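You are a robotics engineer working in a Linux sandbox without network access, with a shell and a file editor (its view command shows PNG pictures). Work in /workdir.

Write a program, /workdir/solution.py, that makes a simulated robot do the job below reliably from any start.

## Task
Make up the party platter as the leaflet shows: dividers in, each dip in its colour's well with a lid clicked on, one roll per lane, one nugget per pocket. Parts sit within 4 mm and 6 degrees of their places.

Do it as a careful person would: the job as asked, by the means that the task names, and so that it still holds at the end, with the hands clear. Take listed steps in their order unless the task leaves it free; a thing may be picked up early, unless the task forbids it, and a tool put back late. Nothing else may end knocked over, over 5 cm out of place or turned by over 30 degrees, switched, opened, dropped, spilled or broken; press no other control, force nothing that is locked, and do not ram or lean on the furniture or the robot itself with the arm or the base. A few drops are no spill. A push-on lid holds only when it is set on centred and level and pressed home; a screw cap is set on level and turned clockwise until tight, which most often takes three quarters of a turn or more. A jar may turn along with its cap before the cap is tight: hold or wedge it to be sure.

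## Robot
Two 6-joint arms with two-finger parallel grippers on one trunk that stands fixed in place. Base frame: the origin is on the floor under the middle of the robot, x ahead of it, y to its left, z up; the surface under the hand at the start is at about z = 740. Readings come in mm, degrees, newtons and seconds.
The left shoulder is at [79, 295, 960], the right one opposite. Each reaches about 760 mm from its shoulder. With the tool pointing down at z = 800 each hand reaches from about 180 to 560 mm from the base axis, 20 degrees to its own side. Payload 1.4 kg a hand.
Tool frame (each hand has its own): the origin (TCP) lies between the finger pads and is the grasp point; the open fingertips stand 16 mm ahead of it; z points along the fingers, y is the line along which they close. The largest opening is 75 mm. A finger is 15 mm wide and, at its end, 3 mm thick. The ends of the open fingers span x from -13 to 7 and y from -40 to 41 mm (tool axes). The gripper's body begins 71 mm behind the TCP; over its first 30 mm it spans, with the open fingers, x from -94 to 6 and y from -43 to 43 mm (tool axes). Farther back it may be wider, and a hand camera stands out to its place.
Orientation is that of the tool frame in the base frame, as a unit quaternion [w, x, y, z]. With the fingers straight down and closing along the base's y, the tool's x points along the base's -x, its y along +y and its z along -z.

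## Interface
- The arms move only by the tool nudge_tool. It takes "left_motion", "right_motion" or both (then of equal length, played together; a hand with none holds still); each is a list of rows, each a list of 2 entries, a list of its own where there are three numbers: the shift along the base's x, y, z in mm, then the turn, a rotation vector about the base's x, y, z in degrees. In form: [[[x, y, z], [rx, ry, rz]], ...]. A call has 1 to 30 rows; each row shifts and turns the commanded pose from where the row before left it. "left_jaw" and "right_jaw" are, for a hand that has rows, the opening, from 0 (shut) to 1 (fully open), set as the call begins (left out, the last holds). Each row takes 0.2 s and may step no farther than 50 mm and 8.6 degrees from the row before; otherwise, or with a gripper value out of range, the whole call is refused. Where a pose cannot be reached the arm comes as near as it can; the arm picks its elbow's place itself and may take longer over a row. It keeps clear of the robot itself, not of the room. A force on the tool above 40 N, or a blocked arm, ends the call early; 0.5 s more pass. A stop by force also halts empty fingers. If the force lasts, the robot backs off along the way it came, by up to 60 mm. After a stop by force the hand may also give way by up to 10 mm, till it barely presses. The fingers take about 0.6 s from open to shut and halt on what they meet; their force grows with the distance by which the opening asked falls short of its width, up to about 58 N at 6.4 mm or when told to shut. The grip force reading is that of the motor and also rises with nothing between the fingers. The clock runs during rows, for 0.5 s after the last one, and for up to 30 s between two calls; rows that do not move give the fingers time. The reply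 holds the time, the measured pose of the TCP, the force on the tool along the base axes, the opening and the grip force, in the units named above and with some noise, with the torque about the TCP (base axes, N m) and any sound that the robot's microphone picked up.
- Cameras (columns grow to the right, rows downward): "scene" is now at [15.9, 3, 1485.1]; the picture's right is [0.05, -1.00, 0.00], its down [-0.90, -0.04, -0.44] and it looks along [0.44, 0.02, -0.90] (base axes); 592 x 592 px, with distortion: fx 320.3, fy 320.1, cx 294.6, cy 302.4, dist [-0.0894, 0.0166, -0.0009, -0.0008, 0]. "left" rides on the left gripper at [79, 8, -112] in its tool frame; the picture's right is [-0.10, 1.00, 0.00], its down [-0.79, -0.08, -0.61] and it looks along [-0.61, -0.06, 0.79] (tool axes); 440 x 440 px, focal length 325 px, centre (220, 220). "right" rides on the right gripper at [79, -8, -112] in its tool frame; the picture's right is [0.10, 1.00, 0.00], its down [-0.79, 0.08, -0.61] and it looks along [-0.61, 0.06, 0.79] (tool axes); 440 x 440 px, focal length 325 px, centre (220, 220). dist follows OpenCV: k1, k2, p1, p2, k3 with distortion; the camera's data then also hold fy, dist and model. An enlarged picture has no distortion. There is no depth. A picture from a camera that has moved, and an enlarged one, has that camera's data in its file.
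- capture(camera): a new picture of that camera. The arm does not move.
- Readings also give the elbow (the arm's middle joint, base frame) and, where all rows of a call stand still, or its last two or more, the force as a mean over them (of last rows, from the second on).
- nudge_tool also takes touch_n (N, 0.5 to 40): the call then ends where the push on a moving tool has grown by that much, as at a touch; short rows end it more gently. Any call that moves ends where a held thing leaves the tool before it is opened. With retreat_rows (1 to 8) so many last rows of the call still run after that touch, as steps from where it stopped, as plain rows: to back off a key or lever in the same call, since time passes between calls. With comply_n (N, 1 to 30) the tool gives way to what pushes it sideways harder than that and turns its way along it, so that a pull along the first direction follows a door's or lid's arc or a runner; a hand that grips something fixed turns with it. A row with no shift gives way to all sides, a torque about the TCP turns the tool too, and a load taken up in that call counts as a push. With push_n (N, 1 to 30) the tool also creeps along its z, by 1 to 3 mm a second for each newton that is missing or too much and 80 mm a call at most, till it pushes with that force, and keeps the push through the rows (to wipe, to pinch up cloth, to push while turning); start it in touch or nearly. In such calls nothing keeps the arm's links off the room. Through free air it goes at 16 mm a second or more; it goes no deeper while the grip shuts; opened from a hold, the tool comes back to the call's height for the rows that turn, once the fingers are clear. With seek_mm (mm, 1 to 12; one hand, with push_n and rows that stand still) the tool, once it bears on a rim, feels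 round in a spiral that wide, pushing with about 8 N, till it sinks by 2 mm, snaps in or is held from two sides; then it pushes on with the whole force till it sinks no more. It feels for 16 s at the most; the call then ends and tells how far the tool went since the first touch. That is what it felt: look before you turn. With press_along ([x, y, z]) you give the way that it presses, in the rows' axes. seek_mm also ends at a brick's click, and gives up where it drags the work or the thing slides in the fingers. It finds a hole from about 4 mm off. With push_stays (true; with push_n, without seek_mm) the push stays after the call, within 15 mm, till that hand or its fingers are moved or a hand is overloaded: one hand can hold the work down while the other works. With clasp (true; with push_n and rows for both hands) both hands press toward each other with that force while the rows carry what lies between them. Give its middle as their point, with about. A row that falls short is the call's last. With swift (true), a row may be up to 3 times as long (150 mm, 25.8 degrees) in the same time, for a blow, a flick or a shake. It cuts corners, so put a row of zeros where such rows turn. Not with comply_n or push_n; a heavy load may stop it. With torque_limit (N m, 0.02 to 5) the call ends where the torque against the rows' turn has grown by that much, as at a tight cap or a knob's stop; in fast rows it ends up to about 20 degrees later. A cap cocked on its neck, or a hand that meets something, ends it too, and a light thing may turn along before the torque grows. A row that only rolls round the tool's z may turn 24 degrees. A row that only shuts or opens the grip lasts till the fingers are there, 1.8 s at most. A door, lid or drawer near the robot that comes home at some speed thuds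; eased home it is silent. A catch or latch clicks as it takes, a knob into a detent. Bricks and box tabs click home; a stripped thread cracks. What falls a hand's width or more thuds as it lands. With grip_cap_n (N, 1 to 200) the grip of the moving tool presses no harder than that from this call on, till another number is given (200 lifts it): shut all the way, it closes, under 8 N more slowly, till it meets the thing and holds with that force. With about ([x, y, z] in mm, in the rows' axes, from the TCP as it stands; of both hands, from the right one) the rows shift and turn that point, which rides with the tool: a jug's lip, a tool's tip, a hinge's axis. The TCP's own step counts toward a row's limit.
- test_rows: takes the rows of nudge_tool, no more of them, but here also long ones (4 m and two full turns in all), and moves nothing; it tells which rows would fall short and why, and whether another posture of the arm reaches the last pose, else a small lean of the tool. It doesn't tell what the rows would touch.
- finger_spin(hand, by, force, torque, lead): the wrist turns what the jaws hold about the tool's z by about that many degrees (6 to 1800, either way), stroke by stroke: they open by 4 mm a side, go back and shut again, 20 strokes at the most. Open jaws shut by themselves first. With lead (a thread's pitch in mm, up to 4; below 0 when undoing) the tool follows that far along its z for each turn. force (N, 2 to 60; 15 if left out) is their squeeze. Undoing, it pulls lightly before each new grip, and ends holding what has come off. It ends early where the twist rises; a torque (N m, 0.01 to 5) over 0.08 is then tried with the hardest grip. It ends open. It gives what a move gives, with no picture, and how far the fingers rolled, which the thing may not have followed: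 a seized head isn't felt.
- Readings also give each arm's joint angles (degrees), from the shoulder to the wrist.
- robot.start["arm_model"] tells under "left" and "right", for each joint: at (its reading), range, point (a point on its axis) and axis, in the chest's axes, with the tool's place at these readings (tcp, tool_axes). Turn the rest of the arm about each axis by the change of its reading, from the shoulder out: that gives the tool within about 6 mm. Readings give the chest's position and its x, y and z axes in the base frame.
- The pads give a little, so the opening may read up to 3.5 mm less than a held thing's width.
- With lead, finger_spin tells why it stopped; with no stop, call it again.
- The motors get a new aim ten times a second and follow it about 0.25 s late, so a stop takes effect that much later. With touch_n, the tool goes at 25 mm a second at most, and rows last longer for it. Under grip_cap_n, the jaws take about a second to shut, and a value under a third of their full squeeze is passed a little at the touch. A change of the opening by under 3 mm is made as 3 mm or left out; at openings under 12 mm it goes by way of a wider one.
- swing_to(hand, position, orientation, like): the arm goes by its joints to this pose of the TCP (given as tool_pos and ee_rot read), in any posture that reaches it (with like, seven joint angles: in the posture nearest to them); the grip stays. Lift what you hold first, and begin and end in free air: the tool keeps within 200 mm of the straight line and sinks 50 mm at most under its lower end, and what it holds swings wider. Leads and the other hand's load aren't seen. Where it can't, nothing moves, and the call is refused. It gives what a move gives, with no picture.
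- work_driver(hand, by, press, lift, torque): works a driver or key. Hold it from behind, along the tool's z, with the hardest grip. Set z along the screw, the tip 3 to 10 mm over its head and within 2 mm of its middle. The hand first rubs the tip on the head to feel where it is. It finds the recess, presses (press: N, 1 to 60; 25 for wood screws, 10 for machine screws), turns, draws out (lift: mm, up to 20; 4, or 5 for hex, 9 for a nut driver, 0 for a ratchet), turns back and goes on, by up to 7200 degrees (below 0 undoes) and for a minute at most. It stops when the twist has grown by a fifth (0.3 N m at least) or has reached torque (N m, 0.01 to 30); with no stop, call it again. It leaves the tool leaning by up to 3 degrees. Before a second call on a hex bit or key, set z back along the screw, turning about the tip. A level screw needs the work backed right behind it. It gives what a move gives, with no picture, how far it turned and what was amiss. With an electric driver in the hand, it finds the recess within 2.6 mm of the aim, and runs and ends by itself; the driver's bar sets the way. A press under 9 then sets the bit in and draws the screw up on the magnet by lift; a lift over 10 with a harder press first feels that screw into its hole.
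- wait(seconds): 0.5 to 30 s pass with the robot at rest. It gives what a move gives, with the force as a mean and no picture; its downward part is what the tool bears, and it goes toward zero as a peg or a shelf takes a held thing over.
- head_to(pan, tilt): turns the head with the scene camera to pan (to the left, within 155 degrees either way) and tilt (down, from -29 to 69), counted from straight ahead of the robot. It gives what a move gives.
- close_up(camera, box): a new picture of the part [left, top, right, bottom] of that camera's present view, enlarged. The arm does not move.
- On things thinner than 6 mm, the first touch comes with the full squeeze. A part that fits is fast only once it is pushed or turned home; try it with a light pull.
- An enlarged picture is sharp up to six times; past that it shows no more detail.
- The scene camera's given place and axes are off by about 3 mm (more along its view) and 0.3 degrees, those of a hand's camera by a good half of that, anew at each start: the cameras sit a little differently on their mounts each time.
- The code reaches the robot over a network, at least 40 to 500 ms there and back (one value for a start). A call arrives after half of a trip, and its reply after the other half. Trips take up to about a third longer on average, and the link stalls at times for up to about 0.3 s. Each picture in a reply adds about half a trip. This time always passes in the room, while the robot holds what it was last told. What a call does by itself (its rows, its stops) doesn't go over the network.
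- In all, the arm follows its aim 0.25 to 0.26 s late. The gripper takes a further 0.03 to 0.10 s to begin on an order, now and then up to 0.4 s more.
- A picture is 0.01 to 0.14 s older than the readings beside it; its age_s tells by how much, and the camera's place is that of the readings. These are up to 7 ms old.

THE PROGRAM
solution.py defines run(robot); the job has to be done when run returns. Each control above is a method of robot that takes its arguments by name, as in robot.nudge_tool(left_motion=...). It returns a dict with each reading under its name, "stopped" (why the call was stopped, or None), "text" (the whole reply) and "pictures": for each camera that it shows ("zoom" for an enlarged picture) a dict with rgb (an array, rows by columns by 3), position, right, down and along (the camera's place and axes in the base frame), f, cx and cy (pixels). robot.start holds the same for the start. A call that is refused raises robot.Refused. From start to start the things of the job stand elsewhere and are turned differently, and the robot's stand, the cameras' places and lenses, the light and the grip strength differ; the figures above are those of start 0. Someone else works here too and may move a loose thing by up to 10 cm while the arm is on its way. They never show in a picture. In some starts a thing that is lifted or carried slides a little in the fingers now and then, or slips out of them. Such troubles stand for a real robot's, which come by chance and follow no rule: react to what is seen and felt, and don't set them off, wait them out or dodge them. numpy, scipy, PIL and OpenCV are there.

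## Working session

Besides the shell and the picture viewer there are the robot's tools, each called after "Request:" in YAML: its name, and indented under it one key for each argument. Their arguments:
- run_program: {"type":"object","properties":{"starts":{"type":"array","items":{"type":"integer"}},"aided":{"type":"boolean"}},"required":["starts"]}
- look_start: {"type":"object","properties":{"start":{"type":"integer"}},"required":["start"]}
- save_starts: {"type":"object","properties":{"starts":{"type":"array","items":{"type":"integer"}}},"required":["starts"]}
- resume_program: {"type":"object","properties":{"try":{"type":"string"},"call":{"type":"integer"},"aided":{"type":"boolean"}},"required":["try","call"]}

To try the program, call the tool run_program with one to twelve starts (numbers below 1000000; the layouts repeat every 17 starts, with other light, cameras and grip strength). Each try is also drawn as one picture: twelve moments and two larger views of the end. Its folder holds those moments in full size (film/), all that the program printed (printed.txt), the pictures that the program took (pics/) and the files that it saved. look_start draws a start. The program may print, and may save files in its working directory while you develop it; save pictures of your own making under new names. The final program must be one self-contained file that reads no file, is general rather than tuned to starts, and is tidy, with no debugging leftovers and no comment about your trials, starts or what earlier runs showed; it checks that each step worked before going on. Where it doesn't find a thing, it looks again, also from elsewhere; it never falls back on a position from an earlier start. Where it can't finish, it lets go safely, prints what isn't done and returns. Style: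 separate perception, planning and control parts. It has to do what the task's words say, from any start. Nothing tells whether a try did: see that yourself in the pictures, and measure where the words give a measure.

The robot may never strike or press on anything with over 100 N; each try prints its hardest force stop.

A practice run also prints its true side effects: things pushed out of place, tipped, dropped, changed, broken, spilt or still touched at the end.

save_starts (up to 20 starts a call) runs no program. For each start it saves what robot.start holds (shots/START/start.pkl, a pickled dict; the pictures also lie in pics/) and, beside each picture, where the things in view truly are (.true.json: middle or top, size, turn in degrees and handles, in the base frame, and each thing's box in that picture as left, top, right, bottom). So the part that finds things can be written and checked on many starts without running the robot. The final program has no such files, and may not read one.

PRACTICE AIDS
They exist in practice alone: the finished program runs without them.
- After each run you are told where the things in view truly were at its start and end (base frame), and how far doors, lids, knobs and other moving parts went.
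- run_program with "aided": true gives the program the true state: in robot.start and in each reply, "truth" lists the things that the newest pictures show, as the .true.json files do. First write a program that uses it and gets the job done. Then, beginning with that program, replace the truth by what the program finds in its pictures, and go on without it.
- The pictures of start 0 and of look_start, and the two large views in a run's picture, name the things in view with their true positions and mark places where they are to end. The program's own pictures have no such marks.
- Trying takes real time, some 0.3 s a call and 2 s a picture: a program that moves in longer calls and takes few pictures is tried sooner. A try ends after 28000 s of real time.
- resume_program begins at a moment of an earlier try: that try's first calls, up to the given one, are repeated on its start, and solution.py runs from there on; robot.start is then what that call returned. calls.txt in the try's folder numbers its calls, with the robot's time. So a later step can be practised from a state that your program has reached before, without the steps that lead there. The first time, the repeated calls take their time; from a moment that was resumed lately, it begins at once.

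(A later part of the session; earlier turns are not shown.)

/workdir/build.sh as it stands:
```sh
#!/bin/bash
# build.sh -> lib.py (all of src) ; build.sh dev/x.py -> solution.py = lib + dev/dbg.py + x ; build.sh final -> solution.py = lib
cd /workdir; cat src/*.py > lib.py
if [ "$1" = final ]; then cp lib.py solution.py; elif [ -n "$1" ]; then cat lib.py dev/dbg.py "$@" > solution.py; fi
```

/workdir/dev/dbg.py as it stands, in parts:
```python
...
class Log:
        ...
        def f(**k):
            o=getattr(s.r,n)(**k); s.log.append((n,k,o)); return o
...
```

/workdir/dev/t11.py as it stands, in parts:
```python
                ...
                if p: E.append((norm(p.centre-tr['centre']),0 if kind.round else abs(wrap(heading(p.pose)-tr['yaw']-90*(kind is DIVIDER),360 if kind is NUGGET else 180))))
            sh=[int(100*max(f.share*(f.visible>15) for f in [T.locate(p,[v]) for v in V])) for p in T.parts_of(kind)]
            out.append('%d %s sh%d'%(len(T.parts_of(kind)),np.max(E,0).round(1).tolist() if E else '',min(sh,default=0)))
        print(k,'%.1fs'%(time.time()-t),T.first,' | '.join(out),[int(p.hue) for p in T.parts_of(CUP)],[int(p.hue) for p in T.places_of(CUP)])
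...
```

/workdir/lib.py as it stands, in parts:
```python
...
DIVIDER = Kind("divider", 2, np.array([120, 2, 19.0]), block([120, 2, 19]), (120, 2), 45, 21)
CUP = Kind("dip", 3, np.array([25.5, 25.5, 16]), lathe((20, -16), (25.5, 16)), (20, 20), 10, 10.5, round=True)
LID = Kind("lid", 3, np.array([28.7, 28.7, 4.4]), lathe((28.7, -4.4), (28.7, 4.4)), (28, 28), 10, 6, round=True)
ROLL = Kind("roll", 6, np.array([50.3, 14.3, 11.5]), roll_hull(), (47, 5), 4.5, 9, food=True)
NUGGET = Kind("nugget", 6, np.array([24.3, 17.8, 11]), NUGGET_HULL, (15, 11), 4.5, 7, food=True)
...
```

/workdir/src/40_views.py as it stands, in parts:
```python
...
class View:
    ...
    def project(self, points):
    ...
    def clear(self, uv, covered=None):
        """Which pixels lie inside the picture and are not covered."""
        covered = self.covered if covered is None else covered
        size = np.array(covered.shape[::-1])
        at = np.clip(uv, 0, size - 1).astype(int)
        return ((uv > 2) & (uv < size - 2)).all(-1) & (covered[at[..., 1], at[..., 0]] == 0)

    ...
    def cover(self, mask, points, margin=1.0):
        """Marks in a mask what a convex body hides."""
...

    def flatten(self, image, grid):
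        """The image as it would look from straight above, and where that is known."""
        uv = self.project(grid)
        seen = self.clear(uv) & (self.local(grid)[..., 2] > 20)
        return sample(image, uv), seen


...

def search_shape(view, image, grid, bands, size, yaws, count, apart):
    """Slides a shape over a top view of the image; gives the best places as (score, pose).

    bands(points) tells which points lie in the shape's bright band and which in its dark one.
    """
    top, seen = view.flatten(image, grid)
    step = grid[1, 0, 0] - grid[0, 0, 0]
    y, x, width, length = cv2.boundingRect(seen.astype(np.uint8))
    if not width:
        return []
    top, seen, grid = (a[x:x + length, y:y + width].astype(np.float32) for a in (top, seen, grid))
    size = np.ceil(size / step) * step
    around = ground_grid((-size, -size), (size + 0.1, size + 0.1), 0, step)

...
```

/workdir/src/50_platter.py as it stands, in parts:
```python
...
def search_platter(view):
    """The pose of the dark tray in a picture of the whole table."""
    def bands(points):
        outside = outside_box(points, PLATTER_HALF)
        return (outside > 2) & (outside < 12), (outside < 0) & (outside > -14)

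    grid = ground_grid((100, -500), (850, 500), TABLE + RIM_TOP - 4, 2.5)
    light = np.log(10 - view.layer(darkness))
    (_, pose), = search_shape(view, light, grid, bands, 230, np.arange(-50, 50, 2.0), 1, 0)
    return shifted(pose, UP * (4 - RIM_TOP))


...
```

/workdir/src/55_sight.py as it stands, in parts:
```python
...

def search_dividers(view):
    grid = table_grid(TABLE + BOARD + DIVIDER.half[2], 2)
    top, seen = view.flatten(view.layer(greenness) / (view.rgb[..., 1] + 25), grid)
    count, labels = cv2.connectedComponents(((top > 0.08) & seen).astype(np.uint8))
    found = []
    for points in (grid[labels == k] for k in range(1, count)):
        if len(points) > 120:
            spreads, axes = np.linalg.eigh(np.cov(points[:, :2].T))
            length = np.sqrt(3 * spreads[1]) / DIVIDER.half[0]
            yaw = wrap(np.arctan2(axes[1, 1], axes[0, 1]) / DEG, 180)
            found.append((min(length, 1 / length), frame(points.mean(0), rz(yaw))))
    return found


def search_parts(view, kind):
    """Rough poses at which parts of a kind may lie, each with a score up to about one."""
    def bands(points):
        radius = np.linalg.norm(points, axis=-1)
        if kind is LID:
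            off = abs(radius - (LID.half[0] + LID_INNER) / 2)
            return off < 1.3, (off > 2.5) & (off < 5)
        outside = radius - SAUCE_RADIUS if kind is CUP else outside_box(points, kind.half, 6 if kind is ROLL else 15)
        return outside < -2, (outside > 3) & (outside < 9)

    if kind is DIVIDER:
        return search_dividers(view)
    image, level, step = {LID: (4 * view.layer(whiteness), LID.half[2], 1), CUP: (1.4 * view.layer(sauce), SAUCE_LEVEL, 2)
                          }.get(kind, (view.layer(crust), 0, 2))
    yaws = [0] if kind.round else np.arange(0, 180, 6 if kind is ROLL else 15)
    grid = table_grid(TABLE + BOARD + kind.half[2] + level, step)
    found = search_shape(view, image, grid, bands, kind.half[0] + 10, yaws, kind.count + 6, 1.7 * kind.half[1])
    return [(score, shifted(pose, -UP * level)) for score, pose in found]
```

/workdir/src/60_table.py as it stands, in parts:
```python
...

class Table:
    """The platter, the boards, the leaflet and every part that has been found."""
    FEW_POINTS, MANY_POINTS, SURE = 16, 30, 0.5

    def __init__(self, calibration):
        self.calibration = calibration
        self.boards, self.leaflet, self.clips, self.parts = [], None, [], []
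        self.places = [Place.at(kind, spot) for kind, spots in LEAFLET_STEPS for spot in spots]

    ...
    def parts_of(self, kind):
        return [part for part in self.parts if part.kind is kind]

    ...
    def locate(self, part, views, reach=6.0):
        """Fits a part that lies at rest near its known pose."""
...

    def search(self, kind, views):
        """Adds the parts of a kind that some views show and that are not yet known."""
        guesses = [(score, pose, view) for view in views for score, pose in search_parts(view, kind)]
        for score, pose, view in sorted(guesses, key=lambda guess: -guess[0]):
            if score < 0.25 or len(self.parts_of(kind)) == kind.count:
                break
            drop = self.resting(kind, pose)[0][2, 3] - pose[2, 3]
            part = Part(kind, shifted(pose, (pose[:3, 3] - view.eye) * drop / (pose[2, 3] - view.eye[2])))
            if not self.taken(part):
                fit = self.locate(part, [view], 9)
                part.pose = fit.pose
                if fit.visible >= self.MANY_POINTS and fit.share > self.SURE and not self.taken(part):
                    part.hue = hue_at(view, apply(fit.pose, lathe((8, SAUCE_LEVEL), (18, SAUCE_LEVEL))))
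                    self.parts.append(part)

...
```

View /workdir/tmp/a.png

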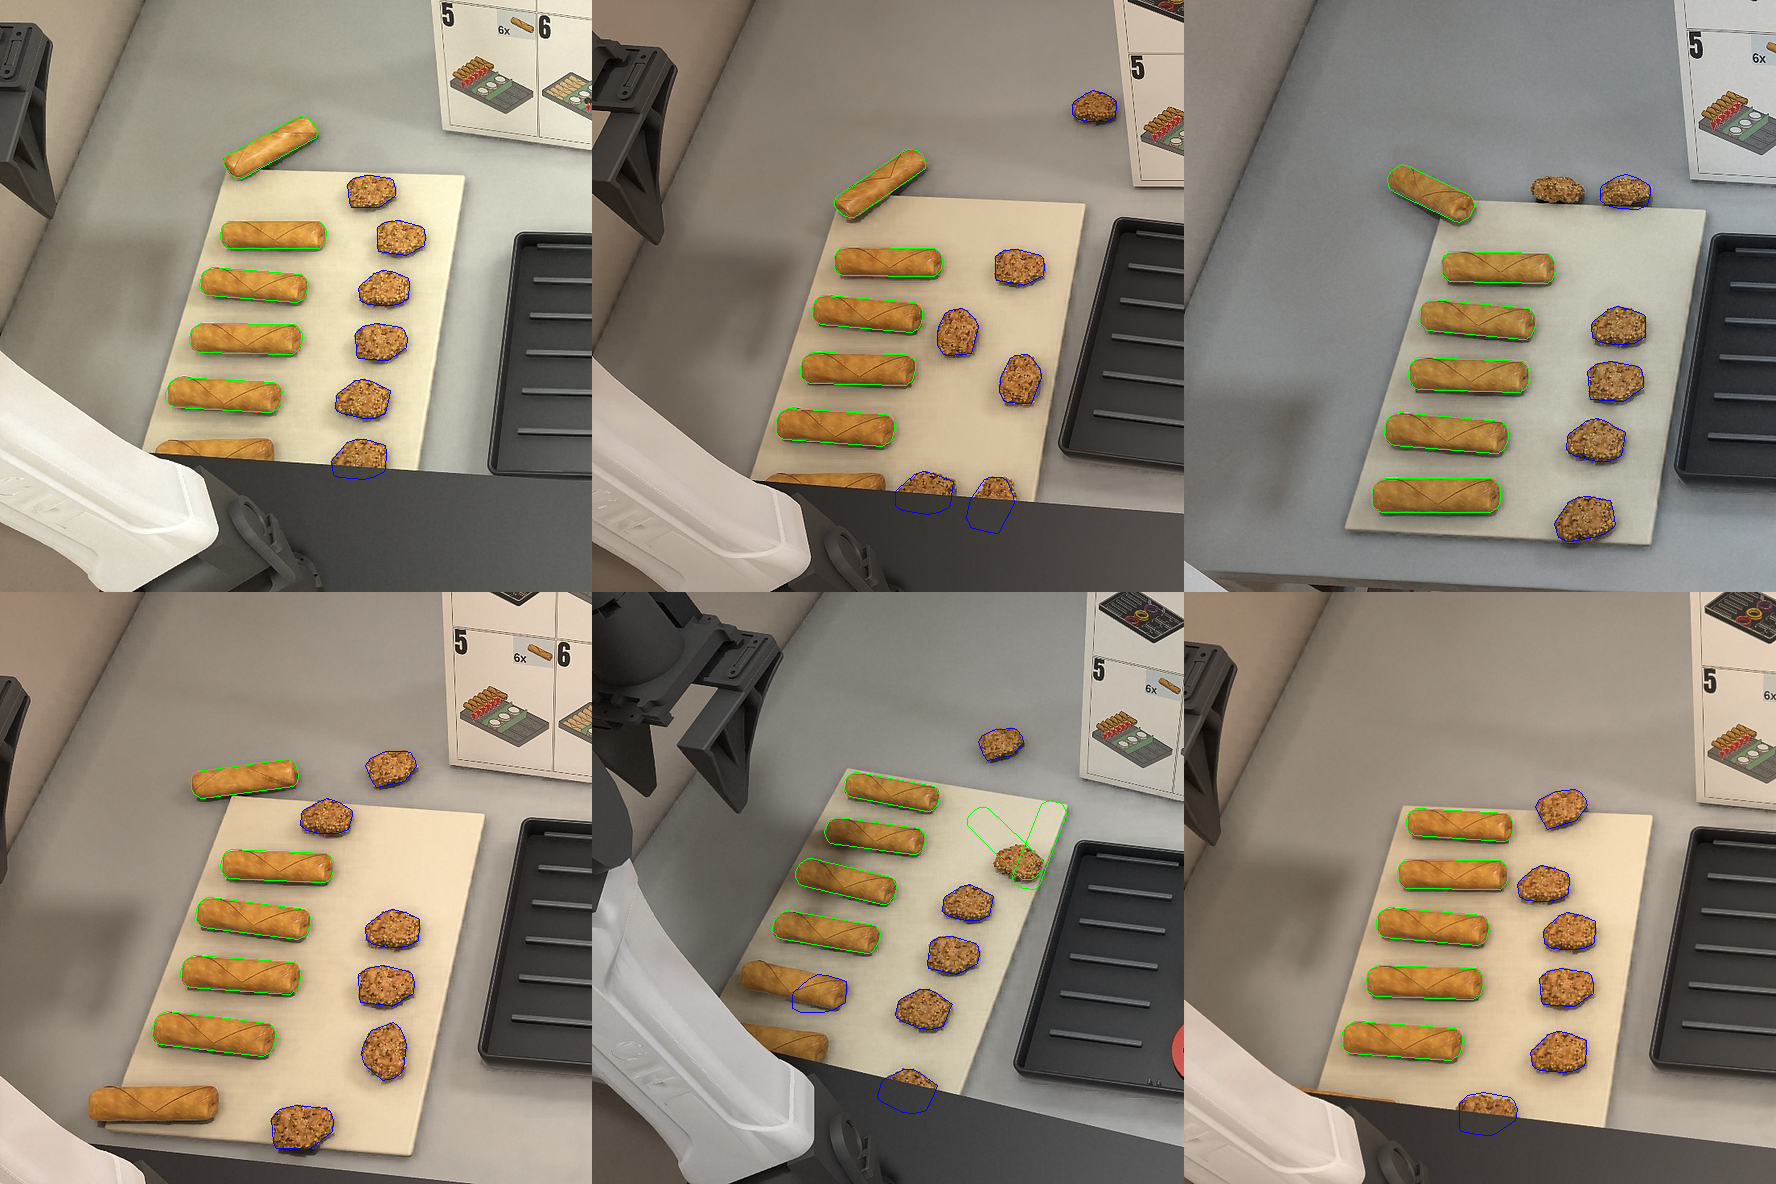

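```bash
cd /workdir && python3 - <<'E'
p='src/40_views.py'; s=open(p).read()
s=s.replace('''    def flatten(self, image, grid):
        """The image as it would look from straight above, and where that is known."""
        uv = self.project(grid)
        seen = self.clear(uv) &''','''    def flatten(self, image, grid, covered=None):
        """The image as it would look from straight above, and where that is known."""
        uv = self.project(grid)
        seen = self.clear(uv, covered) &''')
s=s.replace("def search_shape(view, image, grid, bands, size, yaws, count, apart):","def search_shape(view, image, grid, bands, size, yaws, count=1, apart=0, covered=None):").replace("top, seen = view.flatten(image, grid)","top, seen = view.flatten(image, grid, covered)")
open(p,'w').write(s)
p='src/50_platter.py'; s=open(p).read()
s=s.replace("np.arange(-50, 50, 2.0), 1, 0)","np.arange(-50, 50, 2.0))")
open(p,'w').write(s)
p='src/55_sight.py'; s=open(p).read()
s=s.replace("def search_dividers(view):","def search_dividers(view, covered):").replace("(view.rgb[..., 1] + 25), grid)","(view.rgb[..., 1] + 25), grid, covered)").replace("def search_parts(view, kind):","def search_parts(view, kind, covered):").replace("return search_dividers(view)","return search_dividers(view, covered)").replace("1.7 * kind.half[1])","1.7 * kind.half[1], covered)")
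open(p,'w').write(s)
p='src/60_table.py'; s=open(p).read()
a=s.index('    def search(self'); b=s.index('            drop = self.resting')
s=s[:a]+'''    def search(self, kind, views, leniency=0.0):
        """Adds the parts of a kind that some views show and that are not yet known."""
        guesses = []
        for view in views:
            mask = view.covered.copy()
            for other in self.parts:
                if other.kind is kind or other.kind.food and kind.food:
                    view.cover(mask, other.corners)
            guesses += [(score, pose, view) for score, pose in search_parts(view, kind, mask)]
        for score, pose, view in sorted(guesses, key=lambda guess: -guess[0]):
            if score < LEAST_SCORE[kind] * (1 - leniency) or len(self.parts_of(kind)) == kind.count:
                break
'''+s[b:]
s=s.replace('''class Table:''','''LEAST_SCORE = {DIVIDER: 0.6, CUP: 0.3, LID: 0.3, ROLL: 0.8, NUGGET: 0.85}


class Table:''')
open(p,'w').write(s)
p='src/60_table.py'; s=open(p).read()
s=s.replace("                    self.parts.append(part)","                    self.parts.append(part); part.score=score, fit.share #DEV")
open(p,'w').write(s)
p='dev/t11.py'; s=open(p).read()
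s=s.replace("sh=[int(100*max(f.share*(f.visible>15) for f in [T.locate(p,[v]) for v in V])) for p in T.parts_of(kind)]","sh=[p.score for p in T.parts_of(kind)]").replace("sh%d'","sc%s'").replace("min(sh,default=0)","(np.min(sh,0)*100).astype(int)")
open(p,'w').write(s)
E
./build.sh; python3 dev/t11.py
```

```text
0 4.7s [2, 3, 3, 5, 6] 2 [1.1, 0.3] sc[  98  100] | 3 [0.7, 0.0] sc[ 92  70] | 3  sc[ 64  84] | 6 [5.2, 0.9] sc[ 99  88] | 6 [2.8, 1.3] sc[ 93  94] [-51, 46, 5] [-52, 50, 4]
1 4.4s [2, 3, 3, 6, 6] 2 [0.9, 0.3] sc[  98  100] | 3 [0.9, 0.0] sc[ 83  70] | 3  sc[ 109   81] | 6 [4.0, 0.6] sc[ 96  76] | 6 [2.4, 1.7] sc[ 96  96] [46, 4, -46] [-46, 56, 4]
2 4.7s [2, 3, 3, 5, 6] 2 [1.1, 0.5] sc[  97  100] | 3 [0.8, 0.0] sc[ 79  81] | 3  sc[ 128   80] | 6 [3.6, 2.1] sc[ 97  88] | 6 [3.1, 1.5] sc[ 85  97] [46, 5, -58] [-58, 49, 2]
3 4.6s [2, 3, 3, 6, 6] 2 [18.6, 0.1] sc[ 78  85] | 3 [2.9, 0.0] sc[ 62  73] | 3  sc[ 148   88] | 6 [7.3, 0.5] sc[ 83  94] | 6 [6.0, 0.8] sc[ 87  97] [-40, 6, 41] [-38, 33, 28]
4 4.3s [2, 3, 3, 5, 5] 2 [1.5, 0.4] sc[  95  100] | 3 [1.1, 0.0] sc[ 79  70] | 3  sc[ 71  80] | 5 [56.6, 5.5] sc[ 91  87] | 5 [58.6, 11.6] sc[ 98  94] [-43, 7, 45] [-42, 57, 6]
5 5.3s [2, 3, 3, 5, 5] 2 [0.9, 0.3] sc[  97  100] | 3 [0.5, 0.0] sc[ 100   66] | 3  sc[ 104   68] | 6 [5.0, 0.9] sc[ 94  81] | 6 [2.7, 0.9] sc[ 93  95] [45, 6, -48] [-48, 48, 4]
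6 4.5s [2, 3, 3, 5, 4] 2 [0.6, 0.3] sc[  98  100] | 3 [0.7, 0.0] sc[ 83  55] | 3  sc[ 78  99] | 6 [3.5, 2.6] sc[ 94  83] | 6 [2.2, 1.0] sc[ 96  91] [-38, 6, 42] [-37, 45, 6]
7 4.0s [2, 3, 3, 6, 6] 2 [2.1, 0.2] sc[  99  100] | 3 [1.6, 0.0] sc[ 71  75] | 3  sc[ 153  100] | 6 [3.1, 1.8] sc[ 93  66] | 6 [1.3, 1.2] sc[ 93  94] [47, 3, -54] [-54, 49, 4]
8 4.2s [2, 3, 3, 6, 6] 2 [1.1, 0.5] sc[  93  100] | 3 [0.3, 0.0] sc[ 91  65] | 3  sc[ 156  100] | 6 [3.7, 2.3] sc[ 97  69] | 6 [1.5, 0.7] sc[ 98  97] [44, -42, 6] [-41, 46, 6]
9 4.1s [2, 3, 3, 6, 6] 2 [1.5, 0.4] sc[  97  100] | 3 [1.3, 0.0] sc[ 92  68] | 3  sc[ 166  100] | 6 [2.9, 1.4] sc[ 98  80] | 6 [1.2, 0.6] sc[ 97  89] [45, -42, 6] [-40, 48, 6]
10 5.0s [2, 3, 3, 6, 4] 2 [1.0, 0.6] sc[  97  100] | 3 [0.5, 0.0] sc[ 87  70] | 3  sc[ 132   92] | 6 [6.8, 1.2] sc[ 97  81] | 4 [183.7, 175.8] sc[ 88  95] [47, 3, -55] [-57, 52, 4]
11 4.1s [2, 3, 3, 6, 6] 2 [1.7, 0.4] sc[  95  100] | 3 [1.4, 0.0] sc[ 94  83] | 3  sc[ 141   87] | 6 [2.0, 1.0] sc[ 96  75] | 6 [0.9, 1.0] sc[ 97  91] [-39, 7, 44] [-37, 48, 6]
12 4.2s [2, 3, 3, 6, 6] 2 [0.5, 0.8] sc[  97  100] | 3 [0.9, 0.0] sc[ 81  70] | 3  sc[ 134  100] | 6 [3.6, 1.2] sc[ 97  84] | 6 [2.6, 1.3] sc[ 97  96] [-44, 46, 5] [-42, 52, 6]
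13 4.8s [2, 3, 3, 5, 6] 2 [1.5, 0.1] sc[  94  100] | 3 [2.1, 0.0] sc[ 61  68] | 3  sc[  65  100] | 6 [4.7, 0.9] sc[ 91  73] | 6 [1.9, 2.0] sc[ 97  93] [-38, 6, 42] [-38, 48, 6]
14 5.2s [2, 3, 3, 4, 5] 2 [2.2, 0.5] sc[  95  100] | 3 [1.2, 0.0] sc[ 102   68] | 3  sc[ 154  100] | 5 [57.3, 4.4] sc[ 97  80] | 6 [77.8, 2.5] sc[ 86  56] [46, -48, 5] [-48, 47, 4]
15 4.9s [2, 3, 3, 6, 6] 2 [3.3, 0.4] sc[  95  100] | 3 [1.8, 0.0] sc[ 68  73] | 3  sc[ 149   94] | 6 [4.2, 1.7] sc[ 97  75] | 6 [2.9, 2.0] sc[ 97  92] [44, -43, 5] [-43, 46, 5]
16 5.9s [2, 3, 3, 5, 5] 2 [8.9, 0.6] sc[ 95  88] | 3 [1.4, 0.0] sc[ 83  73] | 3  sc[ 147   92] | 6 [5.2, 1.2] sc[ 95  80] | 6 [2.5, 1.4] sc[ 95  95] [-37, 6, 42] [-36, 47, 6]
```

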